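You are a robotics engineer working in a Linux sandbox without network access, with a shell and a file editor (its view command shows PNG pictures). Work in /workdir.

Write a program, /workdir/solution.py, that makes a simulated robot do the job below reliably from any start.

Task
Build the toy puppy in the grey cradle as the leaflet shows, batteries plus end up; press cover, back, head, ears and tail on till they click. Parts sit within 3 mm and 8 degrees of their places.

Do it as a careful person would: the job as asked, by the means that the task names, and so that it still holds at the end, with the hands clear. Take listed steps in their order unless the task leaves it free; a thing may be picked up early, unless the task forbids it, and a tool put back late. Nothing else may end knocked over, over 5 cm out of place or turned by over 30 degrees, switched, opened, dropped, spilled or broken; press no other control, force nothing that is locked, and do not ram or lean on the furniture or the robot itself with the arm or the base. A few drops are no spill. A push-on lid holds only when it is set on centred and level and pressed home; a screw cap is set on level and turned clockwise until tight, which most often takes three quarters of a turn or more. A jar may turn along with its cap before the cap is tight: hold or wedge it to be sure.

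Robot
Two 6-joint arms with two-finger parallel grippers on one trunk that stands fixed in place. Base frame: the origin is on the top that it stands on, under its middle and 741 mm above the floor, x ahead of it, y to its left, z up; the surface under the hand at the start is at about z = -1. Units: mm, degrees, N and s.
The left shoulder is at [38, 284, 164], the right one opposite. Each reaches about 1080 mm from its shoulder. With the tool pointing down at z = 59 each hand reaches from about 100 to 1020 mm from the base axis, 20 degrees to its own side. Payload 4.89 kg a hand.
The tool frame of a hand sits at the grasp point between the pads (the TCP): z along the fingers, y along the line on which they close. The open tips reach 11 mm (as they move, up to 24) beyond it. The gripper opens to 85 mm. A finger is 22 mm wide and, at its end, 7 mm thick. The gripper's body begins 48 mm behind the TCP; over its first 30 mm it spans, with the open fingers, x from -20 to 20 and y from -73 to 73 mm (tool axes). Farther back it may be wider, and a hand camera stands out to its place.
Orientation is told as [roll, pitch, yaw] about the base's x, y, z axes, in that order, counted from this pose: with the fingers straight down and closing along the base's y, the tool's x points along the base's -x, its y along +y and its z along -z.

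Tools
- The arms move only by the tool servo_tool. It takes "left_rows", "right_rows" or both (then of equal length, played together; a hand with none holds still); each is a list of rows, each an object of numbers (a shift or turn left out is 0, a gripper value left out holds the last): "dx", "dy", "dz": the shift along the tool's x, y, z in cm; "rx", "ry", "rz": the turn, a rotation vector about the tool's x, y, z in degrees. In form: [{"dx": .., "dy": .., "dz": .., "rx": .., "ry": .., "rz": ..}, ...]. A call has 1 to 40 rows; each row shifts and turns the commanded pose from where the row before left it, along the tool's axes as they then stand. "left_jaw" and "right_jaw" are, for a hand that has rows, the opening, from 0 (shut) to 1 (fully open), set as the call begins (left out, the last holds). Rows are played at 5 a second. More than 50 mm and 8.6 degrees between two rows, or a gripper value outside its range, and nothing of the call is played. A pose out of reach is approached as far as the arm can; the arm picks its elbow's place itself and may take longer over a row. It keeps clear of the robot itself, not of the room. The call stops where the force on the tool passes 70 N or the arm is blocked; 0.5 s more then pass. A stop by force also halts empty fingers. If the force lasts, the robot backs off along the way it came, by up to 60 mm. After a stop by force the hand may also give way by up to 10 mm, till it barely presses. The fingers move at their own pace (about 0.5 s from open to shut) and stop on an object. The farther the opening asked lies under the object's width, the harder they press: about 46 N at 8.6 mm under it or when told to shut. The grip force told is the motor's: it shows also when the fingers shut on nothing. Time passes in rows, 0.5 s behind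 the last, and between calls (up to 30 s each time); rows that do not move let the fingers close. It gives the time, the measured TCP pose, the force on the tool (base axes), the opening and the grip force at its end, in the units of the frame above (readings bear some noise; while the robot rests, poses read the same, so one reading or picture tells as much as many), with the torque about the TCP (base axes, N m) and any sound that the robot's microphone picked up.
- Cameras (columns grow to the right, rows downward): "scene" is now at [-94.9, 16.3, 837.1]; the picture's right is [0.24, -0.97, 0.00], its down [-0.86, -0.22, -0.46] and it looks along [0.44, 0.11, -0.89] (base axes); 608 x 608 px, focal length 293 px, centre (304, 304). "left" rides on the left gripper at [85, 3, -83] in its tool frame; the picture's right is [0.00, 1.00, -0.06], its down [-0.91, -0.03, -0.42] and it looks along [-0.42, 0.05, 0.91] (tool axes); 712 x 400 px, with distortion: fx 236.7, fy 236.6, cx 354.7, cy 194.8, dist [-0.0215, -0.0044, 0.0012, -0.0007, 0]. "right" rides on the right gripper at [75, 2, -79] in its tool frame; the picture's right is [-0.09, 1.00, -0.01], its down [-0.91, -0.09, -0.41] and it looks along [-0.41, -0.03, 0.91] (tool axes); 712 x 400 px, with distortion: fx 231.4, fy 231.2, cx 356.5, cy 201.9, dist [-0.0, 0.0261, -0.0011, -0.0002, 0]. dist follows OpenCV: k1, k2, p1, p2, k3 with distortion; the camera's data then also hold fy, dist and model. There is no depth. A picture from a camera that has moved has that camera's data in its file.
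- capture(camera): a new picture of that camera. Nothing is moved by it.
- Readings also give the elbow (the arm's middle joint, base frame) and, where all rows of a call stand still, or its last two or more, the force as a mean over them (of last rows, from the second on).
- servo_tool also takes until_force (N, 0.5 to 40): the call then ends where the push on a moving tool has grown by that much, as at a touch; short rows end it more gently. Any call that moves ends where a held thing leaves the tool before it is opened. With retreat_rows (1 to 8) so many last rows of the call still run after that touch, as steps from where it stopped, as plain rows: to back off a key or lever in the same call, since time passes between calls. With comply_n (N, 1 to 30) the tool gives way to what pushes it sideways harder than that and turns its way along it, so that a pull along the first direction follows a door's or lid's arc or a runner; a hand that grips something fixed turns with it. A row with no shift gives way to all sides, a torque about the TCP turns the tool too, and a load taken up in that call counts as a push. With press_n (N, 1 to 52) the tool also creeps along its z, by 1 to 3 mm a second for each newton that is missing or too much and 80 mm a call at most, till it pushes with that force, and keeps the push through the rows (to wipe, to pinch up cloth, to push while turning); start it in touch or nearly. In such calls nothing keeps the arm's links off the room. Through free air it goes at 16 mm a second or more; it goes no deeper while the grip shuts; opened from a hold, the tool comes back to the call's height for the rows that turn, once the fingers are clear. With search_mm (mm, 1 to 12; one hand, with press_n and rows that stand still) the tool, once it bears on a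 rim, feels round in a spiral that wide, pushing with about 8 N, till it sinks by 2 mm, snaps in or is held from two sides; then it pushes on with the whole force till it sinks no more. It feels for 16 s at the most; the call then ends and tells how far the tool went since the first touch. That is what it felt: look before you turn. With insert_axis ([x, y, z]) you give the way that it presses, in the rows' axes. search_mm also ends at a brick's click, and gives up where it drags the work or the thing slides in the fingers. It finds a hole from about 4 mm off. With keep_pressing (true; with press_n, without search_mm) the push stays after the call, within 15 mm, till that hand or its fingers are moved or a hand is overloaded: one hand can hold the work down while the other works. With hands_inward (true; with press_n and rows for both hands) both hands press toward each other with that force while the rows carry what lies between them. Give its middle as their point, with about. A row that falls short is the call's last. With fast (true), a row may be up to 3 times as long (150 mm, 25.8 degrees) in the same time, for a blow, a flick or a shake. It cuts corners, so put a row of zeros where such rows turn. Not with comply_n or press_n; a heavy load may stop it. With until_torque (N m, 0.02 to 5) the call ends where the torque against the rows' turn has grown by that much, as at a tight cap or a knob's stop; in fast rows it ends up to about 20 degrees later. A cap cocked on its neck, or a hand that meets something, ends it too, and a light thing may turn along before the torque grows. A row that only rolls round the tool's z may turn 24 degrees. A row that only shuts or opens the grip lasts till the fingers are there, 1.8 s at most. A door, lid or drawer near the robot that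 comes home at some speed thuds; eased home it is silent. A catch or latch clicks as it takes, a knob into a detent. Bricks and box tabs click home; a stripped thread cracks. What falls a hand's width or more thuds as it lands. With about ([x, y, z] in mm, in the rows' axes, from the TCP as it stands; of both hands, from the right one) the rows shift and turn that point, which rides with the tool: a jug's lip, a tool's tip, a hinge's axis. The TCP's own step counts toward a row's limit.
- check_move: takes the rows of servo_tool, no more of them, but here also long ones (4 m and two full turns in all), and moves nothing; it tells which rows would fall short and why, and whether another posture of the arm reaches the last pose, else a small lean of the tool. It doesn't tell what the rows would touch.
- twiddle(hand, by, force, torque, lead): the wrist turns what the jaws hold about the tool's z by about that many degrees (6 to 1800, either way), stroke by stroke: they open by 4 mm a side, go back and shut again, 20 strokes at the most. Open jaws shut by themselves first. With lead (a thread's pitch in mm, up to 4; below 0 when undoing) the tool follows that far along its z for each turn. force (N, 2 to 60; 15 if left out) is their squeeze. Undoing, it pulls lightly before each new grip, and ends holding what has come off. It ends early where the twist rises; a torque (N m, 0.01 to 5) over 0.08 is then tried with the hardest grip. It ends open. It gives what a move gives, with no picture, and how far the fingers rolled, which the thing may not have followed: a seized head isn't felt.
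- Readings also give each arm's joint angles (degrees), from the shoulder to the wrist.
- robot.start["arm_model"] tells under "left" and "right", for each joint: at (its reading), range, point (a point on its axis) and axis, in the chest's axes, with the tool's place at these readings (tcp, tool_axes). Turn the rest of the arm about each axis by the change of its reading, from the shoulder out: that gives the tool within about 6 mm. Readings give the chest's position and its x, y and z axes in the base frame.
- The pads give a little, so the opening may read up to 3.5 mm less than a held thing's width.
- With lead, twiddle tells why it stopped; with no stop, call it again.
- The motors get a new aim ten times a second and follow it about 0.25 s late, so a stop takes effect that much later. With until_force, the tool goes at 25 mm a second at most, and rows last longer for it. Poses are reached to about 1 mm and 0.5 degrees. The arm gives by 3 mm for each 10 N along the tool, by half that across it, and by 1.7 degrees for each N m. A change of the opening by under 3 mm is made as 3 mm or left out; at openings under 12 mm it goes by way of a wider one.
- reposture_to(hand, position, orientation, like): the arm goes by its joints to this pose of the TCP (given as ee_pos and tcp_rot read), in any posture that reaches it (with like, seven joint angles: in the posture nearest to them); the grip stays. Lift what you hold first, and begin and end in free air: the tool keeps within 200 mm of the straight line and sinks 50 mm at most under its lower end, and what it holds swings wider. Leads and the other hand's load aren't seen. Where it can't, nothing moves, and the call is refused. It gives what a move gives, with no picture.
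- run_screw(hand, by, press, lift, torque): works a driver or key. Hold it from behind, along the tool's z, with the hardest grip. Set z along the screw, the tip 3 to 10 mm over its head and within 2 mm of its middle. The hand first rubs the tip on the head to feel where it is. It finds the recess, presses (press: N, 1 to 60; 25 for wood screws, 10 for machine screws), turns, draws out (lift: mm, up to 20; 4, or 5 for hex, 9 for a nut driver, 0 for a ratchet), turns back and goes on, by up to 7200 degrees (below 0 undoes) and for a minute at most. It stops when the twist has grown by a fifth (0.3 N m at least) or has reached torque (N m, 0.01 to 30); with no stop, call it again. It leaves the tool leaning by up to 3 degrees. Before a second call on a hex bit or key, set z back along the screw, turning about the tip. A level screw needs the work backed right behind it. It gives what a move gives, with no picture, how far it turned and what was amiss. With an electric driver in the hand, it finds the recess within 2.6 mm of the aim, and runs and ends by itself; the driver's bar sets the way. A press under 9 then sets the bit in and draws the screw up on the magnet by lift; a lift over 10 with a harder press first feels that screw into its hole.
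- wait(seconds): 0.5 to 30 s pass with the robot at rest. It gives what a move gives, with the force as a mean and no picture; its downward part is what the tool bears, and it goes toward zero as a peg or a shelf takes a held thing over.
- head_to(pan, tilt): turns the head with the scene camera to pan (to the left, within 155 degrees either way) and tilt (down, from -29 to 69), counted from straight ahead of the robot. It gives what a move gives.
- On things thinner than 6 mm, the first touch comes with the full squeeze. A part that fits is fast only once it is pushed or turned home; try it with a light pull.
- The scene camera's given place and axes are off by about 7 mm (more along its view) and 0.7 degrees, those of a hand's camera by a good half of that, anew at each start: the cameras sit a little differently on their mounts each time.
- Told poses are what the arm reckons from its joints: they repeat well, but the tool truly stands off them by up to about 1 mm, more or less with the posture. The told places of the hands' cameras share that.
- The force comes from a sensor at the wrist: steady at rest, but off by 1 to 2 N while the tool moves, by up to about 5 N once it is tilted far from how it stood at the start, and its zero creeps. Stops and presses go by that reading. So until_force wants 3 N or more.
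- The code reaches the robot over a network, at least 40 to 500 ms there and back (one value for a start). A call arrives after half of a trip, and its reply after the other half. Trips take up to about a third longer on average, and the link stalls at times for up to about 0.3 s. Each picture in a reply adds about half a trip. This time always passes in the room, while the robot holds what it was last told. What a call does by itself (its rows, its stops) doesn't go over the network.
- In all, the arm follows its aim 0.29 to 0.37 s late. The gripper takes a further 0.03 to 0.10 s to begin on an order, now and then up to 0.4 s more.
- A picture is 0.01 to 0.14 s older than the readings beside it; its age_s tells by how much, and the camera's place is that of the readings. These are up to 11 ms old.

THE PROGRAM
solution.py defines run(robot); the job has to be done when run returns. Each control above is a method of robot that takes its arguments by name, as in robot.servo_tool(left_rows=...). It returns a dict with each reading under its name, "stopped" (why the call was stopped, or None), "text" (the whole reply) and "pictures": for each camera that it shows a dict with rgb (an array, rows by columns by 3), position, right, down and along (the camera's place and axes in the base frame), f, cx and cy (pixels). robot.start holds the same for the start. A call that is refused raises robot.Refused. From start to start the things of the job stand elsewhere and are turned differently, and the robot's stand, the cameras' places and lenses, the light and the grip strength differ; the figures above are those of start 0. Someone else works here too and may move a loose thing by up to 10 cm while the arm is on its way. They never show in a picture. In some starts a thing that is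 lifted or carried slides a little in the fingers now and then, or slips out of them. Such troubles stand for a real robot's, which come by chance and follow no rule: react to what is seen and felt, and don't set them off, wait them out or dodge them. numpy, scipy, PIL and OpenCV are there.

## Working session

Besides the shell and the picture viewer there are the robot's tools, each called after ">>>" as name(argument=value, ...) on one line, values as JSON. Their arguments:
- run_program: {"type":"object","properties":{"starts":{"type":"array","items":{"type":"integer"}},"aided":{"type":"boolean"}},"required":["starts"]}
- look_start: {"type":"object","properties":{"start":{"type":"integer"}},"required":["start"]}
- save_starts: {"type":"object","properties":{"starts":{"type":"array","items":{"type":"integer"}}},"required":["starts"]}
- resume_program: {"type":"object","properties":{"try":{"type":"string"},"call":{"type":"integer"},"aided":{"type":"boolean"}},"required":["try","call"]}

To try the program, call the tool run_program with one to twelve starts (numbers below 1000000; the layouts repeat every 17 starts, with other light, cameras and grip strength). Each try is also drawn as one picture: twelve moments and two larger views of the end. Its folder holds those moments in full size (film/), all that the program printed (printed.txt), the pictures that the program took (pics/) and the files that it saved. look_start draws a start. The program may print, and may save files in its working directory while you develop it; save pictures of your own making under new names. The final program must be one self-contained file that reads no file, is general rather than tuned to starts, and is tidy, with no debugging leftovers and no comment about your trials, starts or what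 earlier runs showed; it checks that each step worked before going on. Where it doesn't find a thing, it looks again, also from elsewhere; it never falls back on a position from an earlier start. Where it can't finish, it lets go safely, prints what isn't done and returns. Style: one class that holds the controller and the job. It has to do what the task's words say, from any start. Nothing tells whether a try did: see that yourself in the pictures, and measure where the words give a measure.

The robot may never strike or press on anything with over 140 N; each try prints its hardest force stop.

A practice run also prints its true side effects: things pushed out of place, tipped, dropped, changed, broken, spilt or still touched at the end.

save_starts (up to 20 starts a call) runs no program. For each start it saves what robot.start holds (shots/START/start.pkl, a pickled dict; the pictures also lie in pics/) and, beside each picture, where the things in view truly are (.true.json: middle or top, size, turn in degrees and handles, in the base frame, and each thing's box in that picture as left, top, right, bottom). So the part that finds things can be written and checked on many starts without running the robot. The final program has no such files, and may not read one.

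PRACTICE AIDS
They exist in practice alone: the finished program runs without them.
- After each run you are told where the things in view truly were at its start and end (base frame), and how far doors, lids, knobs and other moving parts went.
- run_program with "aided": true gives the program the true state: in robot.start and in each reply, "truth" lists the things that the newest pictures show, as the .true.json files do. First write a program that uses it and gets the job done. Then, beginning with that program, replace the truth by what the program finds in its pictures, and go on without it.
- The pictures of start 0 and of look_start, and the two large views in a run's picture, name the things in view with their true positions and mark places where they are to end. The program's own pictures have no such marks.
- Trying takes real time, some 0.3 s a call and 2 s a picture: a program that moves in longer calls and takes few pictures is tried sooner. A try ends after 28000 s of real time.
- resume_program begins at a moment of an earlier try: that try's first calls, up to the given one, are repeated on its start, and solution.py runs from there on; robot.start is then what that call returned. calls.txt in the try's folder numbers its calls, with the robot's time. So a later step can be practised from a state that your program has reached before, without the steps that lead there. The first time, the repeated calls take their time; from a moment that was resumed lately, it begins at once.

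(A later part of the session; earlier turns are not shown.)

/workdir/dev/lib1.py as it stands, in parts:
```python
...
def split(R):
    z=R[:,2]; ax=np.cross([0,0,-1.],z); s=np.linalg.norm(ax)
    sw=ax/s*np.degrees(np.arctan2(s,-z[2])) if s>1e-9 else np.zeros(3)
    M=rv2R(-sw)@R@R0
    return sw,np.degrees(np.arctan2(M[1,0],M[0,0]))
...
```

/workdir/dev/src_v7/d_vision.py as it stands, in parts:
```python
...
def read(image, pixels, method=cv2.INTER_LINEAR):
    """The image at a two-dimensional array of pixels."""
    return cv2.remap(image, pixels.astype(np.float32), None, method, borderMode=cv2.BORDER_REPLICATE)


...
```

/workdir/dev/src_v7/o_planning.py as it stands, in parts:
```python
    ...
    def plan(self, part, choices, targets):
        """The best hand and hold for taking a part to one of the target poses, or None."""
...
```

```bash
cd /workdir && cat dev/src/n_seeing.py | sed -n 1,95p; cat dev/src/d_vision.py | sed -n 60,148p
```

```text
    # ---- finding and measuring parts

    def screens(self, view, thing):
        """What may hide a thing in a view."""
        sight = np.linspace(middle_of(thing), view.pose[:3, 3], 12)
        near = [screen for screen in self.things(thing) + ([self.held.part] if self.held else [])
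                if screen is not thing and norm(sight - middle_of(screen), axis=1).min()
                < norm(thing.mesh.half) + norm(screen.mesh.half)]
        hand = other(view.hand)
        if self.holding(hand):
            near.append(Record(mesh=make_mesh(gripper_solids(self.opening(hand))), pose=self.tool(hand)))
        return near

    def measure(self, views, part, spread, pivot=None, anchors=(), reaches=(6, 4, 3, 2)):
        """Fits a part to the views, moving it about the pivot; the anchors tie the views to the puppy.

        Gives its pose, how well edges and colours match, and the slack: how the puppy is displaced,
        by its play in the cradle and by the error of the first view's arm.
        """
        centre = shift(*middle_of(part))
        pivot = centre if pivot is None else pivot
        hub = shift(*middle_of(anchors[-1])) if anchors else centre
        pairs = list(itertools.product([part, *anchors], range(len(views))))

        def unpack(x):
            errors = [about(centre, six) for six in x[12:].reshape(-1, 6)]
            return about(pivot, x) @ part.pose, errors, [error @ about(hub, x[6:]) for error in errors]

        def seen(x):
            pose, errors, slacks = unpack(x)
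            if self.held and self.held.part is part:
                pose = inv(slacks[0]) @ pose
            return [inv(views[i].pose) @ (errors if thing is self.cradle else slacks)[i]
                    @ (pose if thing is part else thing.pose) for thing, i in pairs]

        items = [(views[i], thing.mesh, self.screens(views[i], thing)) for thing, i in pairs]
        play, error = PLAY * (len(anchors) > 1), ARM_ERROR * (len(anchors) > 0)
        fit = fit_edges(items, seen, [*spread, *play, *np.tile(error, len(views))], reaches)
        pose, _, slacks = unpack(fit.x)
        own = fit.weights[fit.items < len(views)]
        skin = np.concatenate([likeness(*surface_tones(*item, at))
                               for item, at in zip(items[:len(views)], seen(fit.x))])
        edges, colours = own.sum() / (len(own) + 5), skin.sum() / (len(skin) + 2)
        return Record(pose=pose, slack=slacks[0], x=fit.x[:6],
                      match=edges * np.sqrt(colours) / KINDS[part.kind].match,
                      evidence=(own - 0.2).sum() * np.sqrt(colours),
                      exposed=min(len(own), len(skin)) > 25)

    def anchors(self, part):
        """The cradle and the part of the puppy that is to take the given one."""
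        base = next(step.base for step in LEAFLET if step.name == part.kind)
        return [self.cradle] + [thing for thing in self.built if thing.kind == base]

    def floor(self, points):
        """The height of the table, a tray or the cradle's plate under the points."""
        plates = [(tray.pose, tray.half, 4) for tray in self.trays]
        plates += [(self.cradle.pose, self.cradle.mesh.half[:2], 7)] if self.cradle else []
        return self.table + sum(height * (abs(carry(inv(pose), points)[..., :2]) < half).all(-1)
                                for pose, half, height in plates)

    def free_places(self, centre, reach, step):
        """Points of the floor round a centre where nothing stands."""
        steps = np.arange(-reach, reach + 1, step)
        places = carry(centre, np.stack(np.meshgrid(steps, steps, [0.0]), -1).reshape(-1, 3))
        places = places[KDTree(self.furniture[:, :2]).query(places[:, :2])[0] > 25]
        places[:, 2] = self.floor(places)
        obstacles = self.obstacles()
        raised = obstacles[obstacles[:, 2] > self.table + RIM + 0.5]
        return places[KDTree(raised[:, :2]).query(places[:, :2])[0] > 3]

    def candidates(self, views, name, centre, reach, most, attitudes=(np.eye(4),)):
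        """Fitted guesses at where a part of that name lies."""
        mesh, found = self.meshes[name], []
        places = self.free_places(centre, reach, 4.5 if mesh.half[0] > 30 else 3)
        for rest in attitudes if len(places) else ():
            for pose in guess_poses(views, mesh, rest, places, turns_of(name, mesh, rest), most):
                part = Record(kind=name, mesh=mesh, pose=pose)
                fits = [self.measure(views, part, leeway(part, 3, 0.3, 0, 30), reaches=(6, 4, 3, 3, 2))]
                if len(attitudes) > 1:
                    askew = self.measure(views, part, leeway(part, 3, 3, 8, 30), reaches=(8, 6, 4, 3, 3, 2))
                    corners = carry(askew.pose, mesh.corners)
                    fits += [askew] * bool(-4.5 < (corners[:, 2] - self.floor(corners)).min() < 8)
                part.fit = favourite(fits, 1.12)
                part.pose = part.fit.pose
                found.append(part)
        return [part for part in found if not self.clashes(part)]

    def propped(self, views, part):
        """Better guesses for a part that was found only with doubt, as it may lean on something."""
        tips = turn(x=30), turn(x=-30), turn(y=30), turn(y=-30)
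        slants = [tip @ rest for rest in rests(part.kind, part.mesh) for tip in tips]
        guesses = self.candidates(views, part.kind, shift(*middle_of(part)), 30, 1, slants)
        return [guess for guess in guesses if guess.fit.match > 1.3 * max(CONVINCING, part.fit.match)]

def outline(view, mesh, seen, others=(), spacing=3.0):
    """Points along the contours and creases of a mesh that show in the view."""
    front = mesh.normals @ inv(seen)[:3, 3] > mesh.offsets
    one, two = front[mesh.edges[:, 2]], front[mesh.edges[:, 3]]
    shown = (one != two) | (one & mesh.sharp)
    edges = np.where(one[:, None], mesh.edges, mesh.edges[:, [1, 0, 3, 2]])[shown]
    corners = carry(seen, mesh.corners)
    a, b = corners[edges[:, 0]], corners[edges[:, 1]]
    lengths = np.minimum(norm(project(view, a) - project(view, b), axis=1), 500)
    ends = np.cumsum(lengths)
    count = int(np.clip(ends[-1] / spacing, 60, 900))
    stations = (np.arange(count) + 0.5) / count * ends[-1]
    on = np.searchsorted(ends, stations)
    a, b, t = a[on], b[on], (1 - (ends[on] - stations) / (lengths[on] + 1e-9))[:, None]
    near, far = t * np.maximum(a[:, 2:], 1), (1 - t) * np.maximum(b[:, 2:], 1)
    points = a + (b - a) * near / (near + far)
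    pixels = project(view, points)
    normals = unit(project(view, points + 0.05 * unit(b - a)) - pixels)[:, ::-1] * [-1, 1]
    kept = np.flatnonzero(in_frame(view, points, pixels))
    rays = points[kept, :2] / points[kept, 2:] + 0.3 * normals[kept] / view.focal
    kept = kept[ray_depths(facing(mesh, seen), rays) > points[kept, 2] - 1.5]
    kept = kept[unhidden(view, points[kept], others, 2 * normals[kept] / view.focal)]
    return Record(points=carry(inv(seen), points[kept]), pixels=pixels[kept], normals=normals[kept],
                  contour=(one != two)[shown][on[kept]], paints=mesh.paints[edges[on[kept], 2]])


def edge_candidates(view, line, reach):
    """Offsets and qualities of the three best picture edges across each outline point."""
    steps = np.arange(-reach - 1, reach + 1.01, 0.5)
    across = line.pixels[:, None] + steps[:, None] * line.normals[:, None]
    along = line.normals[:, None, ::-1] * [1, -1]
    profile = sum(read(view.image, across + i * along, cv2.INTER_CUBIC) for i in (-1, 0, 1)) / 3
    change = profile[:, 2:] - profile[:, :-2]
    strength = np.sqrt(change.mean(2) ** 2 + 4.5 * change.var(2))
    before, here, after = strength[:, :-2], strength[:, 1:-1], strength[:, 2:]
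    peaks = np.where((here > before) & (here >= after), here, 0)
    offsets = steps[2:-2] + 0.25 * (before - after) / np.minimum(before - 2 * here + after, -1e-6)
    best = np.argsort(-peaks, axis=1)[:, :3]
    offsets, peaks = np.take_along_axis(offsets, best, 1), np.take_along_axis(peaks, best, 1)
    quality = peaks ** 2 / (peaks ** 2 + 16) * np.minimum(1, 2 * peaks / (peaks[:, :1] + 1e-6))
    return np.where(peaks > 0, offsets, 99), quality


def fit_edges(items, seen, spread, reaches=(6, 3, 2)):
    """Finds the numbers x that bring the meshes' outlines onto the pictures' edges.

    items lists (view, mesh, things in the way); seen(x) gives each item's pose in its camera's
    frame; spread tells how far from zero each number is likely to be, or holds it with 0.
    """
    spread = np.array(spread, float)
    free, x = np.flatnonzero(spread), np.zeros(len(spread))
    prior = np.diag(spread[free] ** -2)
    for reach in reaches:
        lines = {i: outline(view, mesh, pose, others)
                 for i, ((view, mesh, others), pose) in enumerate(zip(items, seen(x)))}
        lines = {i: line for i, line in lines.items() if len(line.points) > 3}
        if not lines:
            return Record(x=x, weights=np.zeros(1), items=np.zeros(1))

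        def offsets(x):
            poses = seen(x)
            return np.concatenate([
                ((project(items[i][0], carry(poses[i], line.points)) - line.pixels) * line.normals).sum(1)
                for i, line in lines.items()])

        found, quality = np.hstack([edge_candidates(items[i][0], line, reach) for i, line in lines.items()])
        slopes = np.stack([offsets(x + 0.01 * np.eye(len(x))[i]) / 0.01 for i in free], 1)
        change = np.zeros(len(free))
        for _ in range(8):
            misses = found - (slopes @ change)[:, None]
            weights = quality / (1 + (misses / (0.5 * reach - 0.35)) ** 2) ** 2
            misses, weights = misses[np.arange(len(misses)), weights.argmax(1)], weights.max(1)
            normal = slopes.T @ (slopes * weights[:, None]) + prior
            change += np.linalg.solve(normal, slopes.T @ (weights * misses) - prior @ (x[free] + change))
        x[free] += change
    return Record(x=x, weights=weights, items=np.repeat(list(lines), [len(line.points) for line in lines.values()]))


def mount_by_fingers(view):
    """Where the camera sits on its hand, judged by how it sees the fingertips."""
    items = [(view, make_mesh(finger_solids(view.opening)), None)]
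    fits = []
    for across, down in itertools.product((0, -4, 4, -8, 8), (0, -5, 5)):
        mount = shift(down, across, down) @ view.mount
        fit = fit_edges(items, lambda x: [inv(nudged(mount, x))], [4, 4, 4, 0, 0, 0], (9, 6, 4, 3, 2))
        fits.append((fit.weights.mean(), nudged(mount, fit.x)))
    return max(fits, key=lambda fit: fit[0])[1]
```

```bash
cd /workdir && cat > /tmp/nc.py <<'P'
import glob,re
n=0
for f in sorted(glob.glob('runs/0[2-5]*/log.txt')):
    L=open(f).read().split('\n'); kind=None
    for i,l in enumerate(L):
        if l.startswith('PLAN'): kind=l.split()[4]; plan=l
        if l.startswith('INSERT') and kind in('cover','back','tail','head','ear'):
            n+=1
            if '*' not in l:
                nxt=[x[:110] for x in L[i+1:i+40] if x.startswith(('INSPECT','PRESS','TROUBLE','INSERT'))][:2]
                l2=re.sub(r'(touch:\S+ )(touch:\S+ )+(touch:\S+ )',r'\1.. \3',l)
                print(f.split('/')[1],kind,plan[plan.index('lean'):][:34],l2[7:230],'\n       ',nxt)
print(n)
P
python3 /tmp/nc.py | cut -c1-330
```

```text
022_start45 ear lean [25. -0.] yaw 90.0  w 12.3 op touch:5.7 .. touch:4.8 8(8):4.6 14(13):4.4 22(21):4.1 1(4):4.4 [0.8 0.9] 
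        ['INSERT touch:4.7 touch:4.7 touch:4.7 touch:4.7 touch:6.2 touch:4.8 touch:6.6 touch:6.4 touch:6.4 touch:6.0 tou', 'INSPECT ear True [-0.3 -0.4 -0.9] [-0.3 -0.3  0.5] [2.27, 2.13, 0.61] snap']
023_start37 tail lean [0. 0.] yaw 0.0  w 18.2 open  touch:7.9 .. touch:6.5 8(7):6.4 14(13):6.4 22(21):6.4 1(3):6.5 [ 1.1 -0.2] 
        ['INSERT touch:2.5 8(7):0.9 10(10):0.9 17(16):0.7 24(23):0.5 31(30):0.5 38(37):-0.2* 1(6):0.1 [-0.   0.2]', 'INSPECT tail True [0.2 0.4 0.1] [-1.  -0.1 -1.1] [2.19, 2.22, 1.52] snap']
025_start105 tail lean [0. 0.] yaw 0.0  w 18.2 open  touch:0.8 8(7):0.6 10(10):0.6 17(16):0.5 24(23):0.4 31(30):0.3 38(35):-4.0 1(6):-3.6 [0.3 0.5] 
        ['INSPECT tail True [-0.6 -0.1  1.5] [-0.2 -0.1 -0.2] [2.1, 1.8, 1.74] ', 'PRESS_ON touch:41.7 10(9):41.3 17(16):41.2 24(23):40.7 31(30):40.0 38(37):39.7* 1(7):40.6']
034_start133 head lean [ 0. 25.] yaw 0.0  w 55.2 ope touch:10.2 .. touch:10.0 [0.  0.6] 
        ['TROUBLE #388 Traceback (most recent call last):']
034_start135 ear lean [-25.   0.] yaw 90.0  w 13.9  touch:-1.3 8(8):-1.5 10(10):-1.5 17(16):-2.1 1(4):-1.1 [0.2 0.6] 
        ['INSPECT ear True [-0.2  0.7 -0.6] [-0.3 -0.1 -0.6] [2.57, 2.45, 1.7] ', 'PRESS_ON touch:23.0 10(9):22.4 17(16):21.2* 1(3):21.8']
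546
```

```bash
cd /workdir && cat dev/src/o_planning.py; cat dev/mk.sh; ls dev/*.py
```

```text
    # ---- choosing grips

    def holds(self, part, choices):
        """The ways to hold a part as it lies, each with the tool's pose in the part's frame."""
        for grip in choices:
            x, y, z = (part.pose @ grip.axes)[2, :3]
            width, point = self.scale * grip.width, self.scale * grip.point
            for tilt, aside in itertools.product(TILTS, (0, 4, -4, 7, -7)) if abs(y) < 0.58 else ():
                tool = (shift(*point) @ grip.axes @ turn(y=np.degrees(np.arctan2(x, z)) + tilt) @ DOWN
                        @ shift(aside, 0, grip.depth - tip_reach(width)))
                if self.off_floor(part.pose @ tool, width):
                    cost = grip.penalty + abs(tilt) / 12 + aside ** 2 / 25 + 8 * abs(y)
                    yield Record(tool=tool, point=point, width=width, cost=cost + self.misgiving(part.pose @ tool))

    def off_floor(self, tool, width, lean=66):
        """Whether a hand leans no more than that and stays above the floor."""
        return (-tool[2, 2] > np.cos(np.radians(lean))
                and box_bottom(tool, hand_boxes(width, width)) > self.floor(tool[:3, 3]) + 0.5)

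    def elbow_room(self, hand, tool, rise, beside):
        """The least gap of an arm on its way straight down to a pose."""
        return min(self.arm_gap(hand, shift(z=z) @ tool, beside) for z in (0, rise / 2, rise))

    def shaft_room(self, tool, width, play, obstacles):
        """The room round a hand that comes straight down to a pose and there closes its play."""
        return min(self.room(shift(z=z) @ tool, hand_boxes(width + play, width), obstacles) for z in (0, 22))

    def first_fit(self, hand, hold, targets, obstacles):
        """Among groups of poses, the handiest at which a part held in that way can be let go, and the room there."""
        for group in targets:
            for target in sorted(group, key=lambda target: (target @ hold.tool)[0, 0]):
                tool = target @ hold.tool
                if (self.off_floor(tool, hold.width) and self.elbow_room(hand, tool, 90, rest_pose(other(hand))) > 6
                        and (room := self.shaft_room(tool, hold.width, 7, obstacles)) > 1):
                    return target, room
        return None, 0

    def pick_cost(self, hand, part, hold, obstacles):
        """How awkward it is to pick a part up in that way, and whether the other arm is to be stowed for it."""
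        tool, besides = part.pose @ hold.tool, (rest_pose(other(hand)), stow_poses(other(hand))[-1])
        if (widest := self.elbow_room(hand, tool, 115, besides[1])) < 6:
            return np.inf, False
        room = self.shaft_room(tool, hold.width, 5, obstacles)
        if room < 1 or not fits_round(hold, part):
            return np.inf, False
        stow = bool(self.elbow_room(hand, tool, 115, besides[0]) < 6)
        gap = min(load_gap(hand, shift(z=z) @ tool, part.mesh, inv(hold.tool), besides[stow]) for z in (60, 115))
        shortfalls = np.maximum(0, [8 - room, 3 - room, -gap, 12 - widest])
        return 5 * stow + shortfalls @ [0.6, 3, 0.7, 0.5], stow

    def plan(self, part, choices, targets):
        """The best hand and hold for taking a part to one of the target poses, or None."""
        obstacles, best = self.obstacles(part), Record(cost=np.inf)
        holds = [hold for hold in self.holds(part, choices) if self.off_floor(targets[0][0] @ hold.tool, hold.width)]
        options = [(hold.cost + np.exp(-side * part.pose[1, 3] / 125), hand, hold)
                   for hold in holds for hand, side in HANDS.items()]
        for cost, hand, hold in sorted(options, key=lambda option: option[0]):
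            if cost >= best.cost:
                break
            trouble, stow = self.pick_cost(hand, part, hold, obstacles)
            if cost + trouble < best.cost:
                target, room = self.first_fit(hand, hold, targets, obstacles)
                cost += trouble + 3 * max(0, 2 - room)
                if room and cost < best.cost:
                    best = Record(cost=cost, part=part, hand=hand, hold=hold, stow=stow, target=target)
        if best.cost == np.inf:
            return None
        pick, width = part.pose @ best.hold.tool, best.hold.width
        best.opening = width + next((play for play in (18, 12, 7)
                                     if self.shaft_room(pick, width, 1.4 * play, obstacles) > 1), 5)
        return best

    def misgiving(self, tool):
        """A penalty for grips like those that have failed."""
        return sum(5 * np.exp(-norm((tool - failed)[:3, 3]) / 12 - norm(rotation_vector(inv(tool) @ failed)) / 35)
                   for failed in self.failed_grips)

    def spare_places(self, part, rest, shunned=()):
        """Groups of poses with room all round at which a part can be set down in the given attitude."""
        obstacles = self.obstacles(part)
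        around, above = clearance_map(obstacles), clearance_map(obstacles[obstacles[:, 2] > self.table + 35])
        places = TABLE[::5, ::5].reshape(-1, 3).copy()
        from_base = np.hypot(places[:, 0] - 60, abs(places[:, 1]) - 420)
        kept = (places[:, 0] > 160) & (places[:, 0] < self.cradle.pose[0, 3] + 150) & (abs(places[:, 1]) < 450)
        places, from_base = places[kept & (from_base > 260)], from_base[kept & (from_base > 260)]
        places[:, 2] = self.floor(places)
        poses = [turn(z=yaw) @ standing(part.mesh, rest) for yaw in range(0, 360, 30)]
        gaps = np.array([read_map(around, places[:, None] + carry(pose, part.mesh.bulk[::7])).min(1) for pose in poses])
        merit = (3 * np.minimum(gaps, 25).max(0) + np.minimum(gaps, 25).mean(0) + np.minimum(from_base, 340) / 2
                 + np.minimum(read_map(above, places[None])[0], 110)
                 - norm(places - part.pose[:3, 3], axis=1) / 20 - 1000 * (gaps.max(0) < 6))
        for thing in [*shunned, *self.failed_places]:
            merit -= 500 * (norm(places - middle_of(thing), axis=1) < 100 + thing.mesh.half[0])
        for _ in range(4):
            i = merit.argmax()
            merit[norm(places - places[i], axis=1) < 70] = -np.inf
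            yield [shift(*places[i]) @ pose for pose, gap in zip(poses, gaps[:, i])
                   if gap >= np.clip(0.7 * gaps[:, i].max(), 6, 18)]

    def turning_holds(self, part, attitudes):
        """The holds by which a part can be turned from the way it lies into one of the attitudes."""
        sort, middle = KINDS[part.kind], middle_of(part)
        poses = [shift(*middle[:2], self.floor(middle)) @ standing(part.mesh, rest) for rest in attitudes]
        return [hold for hold in self.holds(part, sort.grips + sort.spare)
                if any(self.off_floor(pose @ hold.tool, hold.width, 47) for pose in poses) and fits_round(hold, part)]

    def plan_aside(self, part, rest, onward=(), shunned=()):
        """A plan for setting a part down in an attitude, such that it can be turned on into an onward one."""
        sort, targets = KINDS[part.kind], list(self.spare_places(part, rest, shunned))
        if onward and targets[0]:
            moved, obstacles = copy_at(part, targets[0][0]), self.obstacles(part)
            holds = self.turning_holds(moved, onward[:1]) or self.turning_holds(moved, onward)
            targets = [[pose for pose in group if any(self.pick_cost(hand, copy_at(part, pose), hold, obstacles)[0] < 12
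                                                      for hold in holds for hand in HANDS)] for group in targets]
        targets = list(filter(None, targets))
        return self.plan(part, sort.grips + sort.spare, targets) if targets else None

    def preparations(self, part):
        """Moves that may make a part fit to be gripped: to right it, move it, turn it over or move others."""
        attitudes = rests(part.kind, part.mesh)
        now = np.argmax([rest[2, :3] @ part.pose[2, :3] for rest in attitudes])
        moves = [(part, attitudes[i], attitudes[:min(i, 1)]) for i in range(now)]
        elsewhere = part, attitudes[now], attitudes[:now], [part]
        moves.insert(1 if self.turning_holds(part, attitudes[:1]) else now, elsewhere)
        near = KDTree(carry(part.pose, part.mesh.cloud))
        gaps = [near.query(carry(thing.pose, thing.mesh.cloud))[0].min() for thing in self.loose]
        return moves + [(self.loose[i], np.eye(4), (), [part]) for i in np.argsort(gaps)[1:] if gaps[i] < 70]

    def plan_step(self, step):
        """A plan for a step, or else for a move that will make it possible; and which of the two it is."""
        parts = self.in_stock(step.name)
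        plans = [self.plan(part, KINDS[step.name].grips, [self.seats(step)]) for part in parts if upright(part.pose)]
        if any(plans):
            return min(filter(None, plans), key=lambda plan: plan.cost), True
        for move in itertools.chain.from_iterable(map(self.preparations, parts)):
            if plan := self.plan_aside(*move):
                return plan, False
        self.spot = middle_of(parts[0])
        self.forget(parts[0])
        raise RuntimeError('there is no way to grip it')

    def clear_above(self, tool, boxes):
        """The lowest pose straight above a pose at which the boxes are clear of everything."""
        obstacles = self.obstacles()
        while self.room(tool, boxes, obstacles) < 20:
            tool = shift(z=5) @ tool
        return tool

    def seats(self, step):
        """The poses, alike to the eye, in which a part sits where the leaflet shows it."""
        base = next(thing for thing in [self.cradle, *self.built] if thing.kind == step.base)
        return [base.pose @ shift(*self.scale * step.place) @ turn(z=yaw)
                for yaw in range(0, 360, KINDS[step.name].period)]

    def watch(self, hand, part):
        """A picture in which a free hand sees much of a part that the other hand holds, best from a new side."""
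        point, obstacles, options = carry(part.pose, part.mesh.middle * [1, 1, 0.5]), self.obstacles(), []
        holder = self.tool(other(hand))
        own = unit(point - (holder @ self.mount[other(hand)])[:3, 3])
        skin = carry(part.pose, part.mesh.cloud[::len(part.mesh.cloud) // 100])
        for azimuth, elevation in itertools.product(range(0, 360, 15), (30, 45, 60)):
            for distance in (170, 200, 240, 290):
                tool = viewpoint(point, distance, azimuth, elevation)
                if (all(self.arm_gap(hand, tool, shift(z=z) @ holder) > 12 for z in (0, -50, 40))
                        and self.room(tool, self.own_boxes(hand), obstacles) > 20):
                    view = Record(hand=hand, pose=tool @ self.mount[hand], mount=self.mount[hand],
                                  gripper=self.open_gripper)
                    shown = unhidden(view, carry(inv(view.pose), skin), self.screens(view, part)).mean()
                    apart = norm(np.cross(own, unit(point - view.pose[:3, 3])))
                    sideways = 0.5 + abs(view.pose[:3, 2] @ holder[:3, 1])
                    novelty = 1 if norm((tool - self.aim[hand])[:3, 3]) > 15 else 0.7
                    options.append((shown * apart * sideways * novelty / distance, tool))
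                    break
        for _, tool in sorted(options, key=lambda option: -option[0])[:8]:
            if self.travel(hand, tool, 76):
                return self.look(hand)
        return None

#!/bin/bash
cd /workdir; cat dev/src/[a-y]_*.py dev/dbg.py $1 > solution.py; python3 -m py_compile solution.py; python3 -m pyflakes solution.py 2>/dev/null | head
dev/cv.py
dev/dbg.py
dev/ds.py
dev/ends.py
dev/feas.py
dev/final_v1.py
dev/final_v2.py
dev/final_v3.py
dev/fitreach.py
dev/gt.py
dev/lib0.py
dev/lib1.py
dev/lint.py
dev/mont.py
dev/off.py
dev/probe.py
dev/probe2.py
dev/shp.py
dev/shp2.py
dev/shp3.py
dev/shp4.py
dev/sm.py
dev/sub.py
dev/sv.py
dev/t1.py
dev/t10.py
dev/t11.py
dev/t12.py
dev/t13.py
dev/t14.py
dev/t2.py
dev/t20.py
dev/t21.py
dev/t22.py
dev/t23.py
dev/t24.py
dev/t25.py
dev/t26.py
dev/t3.py
dev/t4.py
dev/t5.py
dev/t6.py
dev/t7.py
dev/t8.py
dev/t9.py
dev/tr.py
dev/vis0.py
dev/wb.py
dev/wb2.py
dev/x1.py
dev/x2.py
dev/x3.py
dev/x4.py
dev/x5.py
dev/x6.py
dev/x7.py
```

```bash
cd /workdir && python3 - <<'P'
import cv2,numpy as np
d='runs/055_start3039/pics/'
n='584_right 587_right 592_right 594_right 613_right 616_right 635_right 638_right 654_left 657_left 662_left 668_left 686_right 689_right 706_left 709_left 714_left 716_left 733_right 736_right 741_right 743_right 761_right 764_right 769_right 774_right 790_left 793_left 798_left 803_left'.split()
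im=[cv2.imread(d+x+'.png') for x in n]
im=[cv2.resize(i[140:290,281:431],(250,250),interpolation=cv2.INTER_CUBIC) for i in im]
im=[np.clip(255*(i/255.)**.7,0,255).astype(np.uint8) for i in im]
for i,x in zip(im,n): cv2.putText(i,x,(5,20),0,.6,(0,0,255),2)
rows=[np.hstack(im[i:i+6]) for i in range(0,30,6)]
cv2.imwrite('/tmp/a.jpg',np.vstack(rows),[1,85])
P
```

```text
(no output)
```

View /tmp/a.jpg

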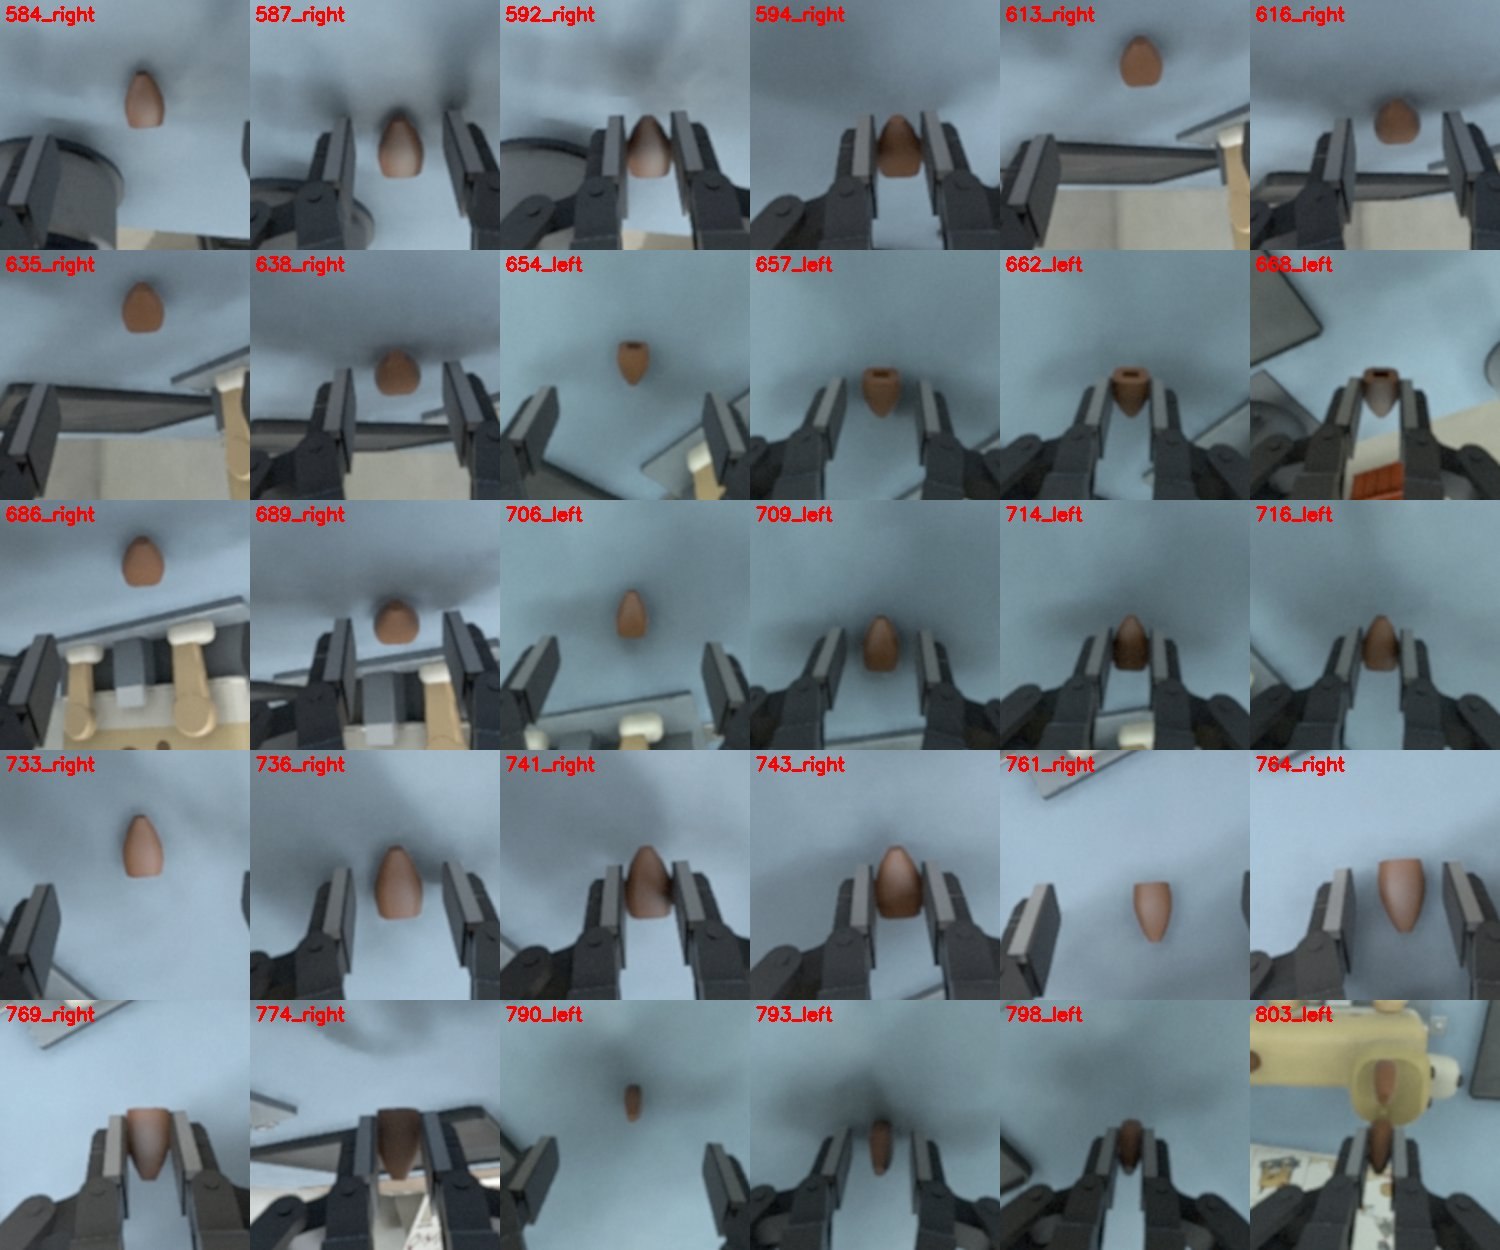

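```bash
cd /workdir && python3 - <<'P'
import glob
d='runs/055_start3039/'
pics=sorted(glob.glob(d+'pics/*.png'))[3:]
caps=[int(l.split()[0]) for l in open(d+'calls.txt') if 'capture' in l]
print([(c,p[-13:]) for c,p in zip(caps,pics) if '616' in p or '638' in p or '689' in p])
P
cat dev/dbg.py | head -150
```

```text
[(561, '616_right.png'), (582, '638_right.png'), (632, '689_right.png')]


import pickle, time, os, glob, traceback
np.set_printoptions(precision=2, suppress=True, linewidth=200)
LOG = open('log.txt', 'w')
def log(*a):
    print(*a, file=LOG, flush=True)
def pp(T):
    return '%s %s' % (T[:3, 3].round(1), rotation_vector(T).round(1))
def pt(T):
    l, y = lean_and_yaw(T); return '%s lean %s yaw %.1f' % (T[:3, 3].round(1), l[:2].round(1), y)
class Spy:
    def __init__(s, r): s.r = r; s.start = r.start; s.Refused = r.Refused; s.last = None; s.n = 0
    def __getattr__(s, k):
        def f(**kw):
            s.n += 1; s.last = getattr(s.r, k)(**kw); return s.last
        return f
_fit = fit_edges
class Dbg(PuppyBuilder):
    shots = 0
    def look(s, hand):
        v = PuppyBuilder.look(s, hand); r = s.robot.last; v.name = 's%03d' % s.shots; v.truth = r.get('truth'); s.shots += 1
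        p = dict(r['pictures'][hand], truth=r.get('truth'), cam=hand, tools={hand: v.tool, other(hand): s.tool(other(hand))}, jaws={hand: v.opening}, mount=v.mount,
                 things=[(t.kind, t.pose) for t in s.things()], scale=s.scale, held=s.held and (s.held.hand, s.held.part.kind, s.held.pose), table=s.table, trays=s.trays)
        p['rgb'] = cv2.imencode('.png', p['rgb'])[1]; pickle.dump(p, open(v.name + '.pkl', 'wb')); log('   look', v.name, hand, '#%d' % s.robot.n)
        return v
    def play(s, hand, poses, opening=None, **o):
        ok = PuppyBuilder.play(s, hand, poses, opening, **o); r = s.readings
        ex = {k: v for k, v in r.items() if not k.startswith(('left_', 'right_', 'chest', 'head', 'stopped')) and 'joints allow' not in k and k not in ('text', 'time', 'truth', 'pictures')}
        log('   #%d t%.0f' % (s.robot.n, r['time']), hand[0], len(poses), pt(poses[-1]), 'err', (s.tool(hand) - poses[-1])[:3, 3].round(1), 'F', s.force(hand), 'w', r[hand + '_grip_width'], {k: v for k, v in o.items() if k != 'insert_axis'} or '', '' if ok else 'NOT', (r['stopped'] or '').replace('the force on the tool changed by as much as was asked','FORCE')[:200], ex or '')
        return ok
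    def calibrate(s, views, pose, scale):
        global fit_edges
        def f(*a):
            r = _fit(*a); log('calib', len(views), r.weights.mean(), r.x[:19], 'slack', r.x[19:].reshape(-1, 3)[:-2].std(), r.x[-6:]); return r
        fit_edges = f; ok = PuppyBuilder.calibrate(s, views, pose, scale); fit_edges = _fit
        log('scale', s.scale * 170, ok and pp(s.cradle.pose), s.focal)
        return ok
    quiet = False
    def measure(s, views, part, *a, **k):
        f = PuppyBuilder.measure(s, views, part, *a, **k); c = shift(*part.pose[:3, 3])
        f.text = '%s %s x %s m %.2f %s' % (part.kind, ','.join(v.name for v in views), f.x.round(1), f.match, '' if (f.slack == np.eye(4)).all() else 'slack %s' % (inv(c) @ f.slack @ c)[:3, 3].round(1))
        if s.quiet is False: log('   fit', f.text)
        else: s.quiet.append(f)
        return f
    def hush(s, f, *a, **k):
        old, s.quiet = s.quiet, []
        try: return f(s, *a, **k)
        finally: s.fits, s.quiet = s.quiet, old
    def candidates(s, *a, **k):
        r = s.hush(PuppyBuilder.candidates, *a, **k)
        log('   cand', a[1], [(middle_of(p).round().tolist(), round(float(p.pose[2, 2]), 1), round(float(p.fit.match), 2)) for p in sorted(r, key=lambda p: -p.fit.match)[:3]]); return r
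    def track_held(s, exactly=False, **k):
        h = s.held; old = h.pose; r = None
        try: r = s.hush(PuppyBuilder.track_held, exactly, **k); return r
        finally:
            n = len(SLIPS); d = (carry(h.pose, h.hold.point) - carry(old, h.hold.point)).round(1), rotation_vector(h.pose @ inv(old)).round(1)
            if exactly and len(s.fits) <= n + 5:
                if r: log('   ' + r.text)
                log('LINE', [round(float(f.match), 2) for f in s.fits[n:] or s.fits[:1]], *d)
            else: log('TRACK' if h.pose is not old or not r else '   track', h.part.kind, 'first %.2f best %.2f' % (s.fits[0].match, max(f.match for f in s.fits[:n])), 'X' * exactly, 'stereo %.2f %.2f' % (s.fits[n].match, max(f.match for f in s.fits[n:])) if len(s.fits) > n else '', *d)
    def inspect(s, part, seat):
        r = s.hush(PuppyBuilder.inspect, part, seat); c = shift(*part.mesh.middle)
        log('INSPECT', part.kind, r, pp(inv(seat @ c) @ part.pose @ c), [round(float(f.match), 2) for f in s.fits], 'snap' * s.snapped); return r
    def survey(s, spot, *a, **k):
        log('SURVEY', spot.round(), s.missing()); s.hush(PuppyBuilder.survey, spot, *a, **k); log('SURVEYED', s.missing(), [(f.text[:3], round(float(f.match), 2)) for f in s.fits if f.exposed])
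    def touch_down(s, hand, goal):
        h = PuppyBuilder.touch_down(s, hand, goal); s.hs.append('touch:%.1f' % h); s.hand = hand; return h
    def insert(s, goal):
        s.goal = goal; s.hs = []
        try: return PuppyBuilder.insert(s, goal)
        finally: log('INSERT', ' '.join(s.hs), (s.tool(s.hand) - goal)[:2, 3].round(1))
    def press_on(s, hand, part):
        s.hs = []; s.save('press_on'); PuppyBuilder.press_on(s, hand, part); log('PRESS_ON', ' '.join(s.hs))
    def press(s, hand, force, way=None, **o):
        s.hand = hand
        if not s.hs: s.hs.append('touch:%.1f' % (s.tool(hand) - s.goal)[2, 3])
        PuppyBuilder.press(s, hand, force, way); s.hs.append('%s%d(%.0f):%.1f%s' % ('S' * len(o), force, s.force(hand)[2], (s.tool(hand) - s.goal)[2, 3], '*' * ('heard' in s.readings)))
    def save(s, tag):
        d = {k: v for k, v in s.__dict__.items() if k not in ('robot', 'readings', 'fits', 'bearings')}; d['steps'] = [next(i for i, q in enumerate(LEAFLET) if q is p.step) for p in s.built]
        pickle.dump(d, open('state_%d.pk' % s.robot.n, 'wb')); log('STATE', tag, s.robot.n)
    def pick(s, plan):
        log('PLAN #%d t%.0f cpu%.0f' % (s.robot.n, s.readings['time'], time.process_time()), plan.part.kind, pp(plan.part.pose), plan.hand, 'cost %.1f' % plan.cost, pt(plan.hold.tool), 'stow' * plan.stow, 'w %.1f open %.1f' % (plan.hold.width, plan.opening))
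        return PuppyBuilder.pick(s, plan)
    def work_on(s, step):
        s.save('work ' + step.name)
        try: return PuppyBuilder.work_on(s, step)
        except Exception as e:
            log('TROUBLE #%d' % s.robot.n, repr(e) if isinstance(e, RuntimeError) else traceback.format_exc()); raise
    def recover(s):
        s.save('recover')
        try: return PuppyBuilder.recover(s)
        except Exception as e:
            log('TROUBLE in recover #%d' % s.robot.n, repr(e) if isinstance(e, RuntimeError) else traceback.format_exc()); raise
def make(robot, state=None, cls=Dbg):
    if not state: return cls(Spy(robot))
    b = cls.__new__(cls); b.__dict__.update(pickle.load(open(state, 'rb'))); b.robot = Spy(robot); b.readings = robot.start; b.robot.n = int(state.split('_')[-1][:-3])
    b.meshes = make_meshes(b.scale); b.bearings = itertools.cycle((25, -25, 0, 0)); b.tare = np.zeros(3); b.__dict__.setdefault('failed_places', []); b.__dict__.setdefault('cast', dict.fromkeys(HANDS, 0))
    for t in b.things() + ([b.held.part] if b.held else []): t.mesh = b.meshes[t.kind]
    for p, i in zip(b.built, b.steps): p.step = LEAFLET[i]
    cls.find_furniture = cls.take_stock = lambda s: None
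    return b
```

>>> resume_program(try="055_start3039", call=562)

```text
start 3039: the program ran to its end; ended at 1418 s after 2 calls; force stops 0; side effects: the hand isn't clear of pp ear2; picture: runs/062_start3039/film.png
truly, at the start (base frame, mm): belly shell middle [224.0, 330.0, 21.0], turned 89.0 degrees; tested gearbox middle [298.0, 278.0, 40.0], turned -10.0 degrees; green battery middle [369.0, -148.0, 25.0], turned 179.0 degrees; green battery middle [368.0, -192.0, 25.0], turned -143.0 degrees; left leg middle [282.0, -171.0, 39.0], turned 87.0 degrees; left leg middle [194.0, -281.0, 39.0], turned 46.0 degrees; right leg middle [185.0, -192.0, 39.0], turned 98.0 degrees; right leg middle [286.0, -263.0, 39.0], turned 37.0 degrees; red collar middle [384.0, -366.0, 5.0], turned 156.0 degrees; battery cover middle [371.0, -252.0, 10.0], turned -168.0 degrees; back shell middle [409.0, 315.0, 43.0], turned 87.0 degrees; puppy head middle [326.0, 380.0, 26.0], turned -15.0 degrees; brown ear middle [246.0, -338.0, 15.0], turned 34.0 degrees; puppy tail middle [316.0, -353.0, 24.0], turned 134.0 degrees; puppy leaflet middle [642.0, -73.0, 118.0], turned -98.0 degrees
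truly, at the end (base frame, mm): belly shell middle [335.0, 17.0, 66.0], turned -91.0 degrees; left leg middle [299.0, 75.0, 43.0], turned -91.0 degrees; left leg middle [299.0, -32.0, 43.0], turned -91.0 degrees; back shell middle [335.0, 17.0, 119.0], turned -91.0 degrees; puppy head middle [336.0, 85.0, 176.0], turned -91.0 degrees; brown ear middle [322.0, 71.0, 211.0], turned -90.0 degrees; brown ear middle [165.0, 45.0, 1.0], turned 120.0 degrees; puppy tail middle [334.0, -48.0, 164.0], turned -90.0 degrees; body tray middle [310.0, 325.0, 2.0], turned -93.0 degrees; limb tray middle [288.0, -266.0, 2.0], turned -87.0 degrees
{'right_ee_pos': [158.1, 55.6, 24.3], 'right_tcp_rot': [-0.4, -37.9, -58.6], 'right_contact_force': [-1.5, 0.9, 2.1], 'right_mean force': [-1.44, 0.69, 1.98], 'right_wrist_torque': [0.02, -0.01, 0.05], 'right_grip_width': 18.8, 'right_grasp_force': 0.1} None None
```

>>> resume_program(try="055_start3039", call=563)

```text
start 3039: the program ran to its end; ended at 1420 s after 2 calls; force stops 0; side effects: the hand isn't clear of pp ear2; picture: runs/063_start3039/film.png
truly, at the start (base frame, mm): belly shell middle [224.0, 330.0, 21.0], turned 89.0 degrees; tested gearbox middle [298.0, 278.0, 40.0], turned -10.0 degrees; green battery middle [369.0, -148.0, 25.0], turned 179.0 degrees; green battery middle [368.0, -192.0, 25.0], turned -143.0 degrees; left leg middle [282.0, -171.0, 39.0], turned 87.0 degrees; left leg middle [194.0, -281.0, 39.0], turned 46.0 degrees; right leg middle [185.0, -192.0, 39.0], turned 98.0 degrees; right leg middle [286.0, -263.0, 39.0], turned 37.0 degrees; red collar middle [384.0, -366.0, 5.0], turned 156.0 degrees; battery cover middle [371.0, -252.0, 10.0], turned -168.0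 degrees; back shell middle [409.0, 315.0, 43.0], turned 87.0 degrees; puppy head middle [326.0, 380.0, 26.0], turned -15.0 degrees; brown ear middle [246.0, -338.0, 15.0], turned 34.0 degrees; puppy tail middle [316.0, -353.0, 24.0], turned 134.0 degrees; puppy leaflet middle [642.0, -73.0, 118.0], turned -98.0 degrees
truly, at the end (base frame, mm): belly shell middle [335.0, 17.0, 66.0], turned -91.0 degrees; left leg middle [299.0, 75.0, 43.0], turned -91.0 degrees; left leg middle [299.0, -32.0, 43.0], turned -91.0 degrees; back shell middle [335.0, 17.0, 119.0], turned -91.0 degrees; puppy head middle [336.0, 85.0, 176.0], turned -91.0 degrees; brown ear middle [322.0, 71.0, 211.0], turned -90.0 degrees; brown ear middle [172.0, 30.0, 1.0], turned 124.0 degrees; puppy tail middle [334.0, -48.0, 164.0], turned -90.0 degrees; body tray middle [310.0, 325.0, 2.0], turned -93.0 degrees; limb tray middle [288.0, -266.0, 2.0], turned -87.0 degrees
{'right_ee_pos': [158.0, 55.6, 24.2], 'right_tcp_rot': [-0.4, -37.9, -58.6], 'right_contact_force': [-1.0, 0.7, 2.1], 'right_mean force': [-1.22, 0.76, 2.12], 'right_wrist_torque': [0.01, 0.06, 0.03], 'right_grip_width': 0.0, 'right_grasp_force': 39.7} None None
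```

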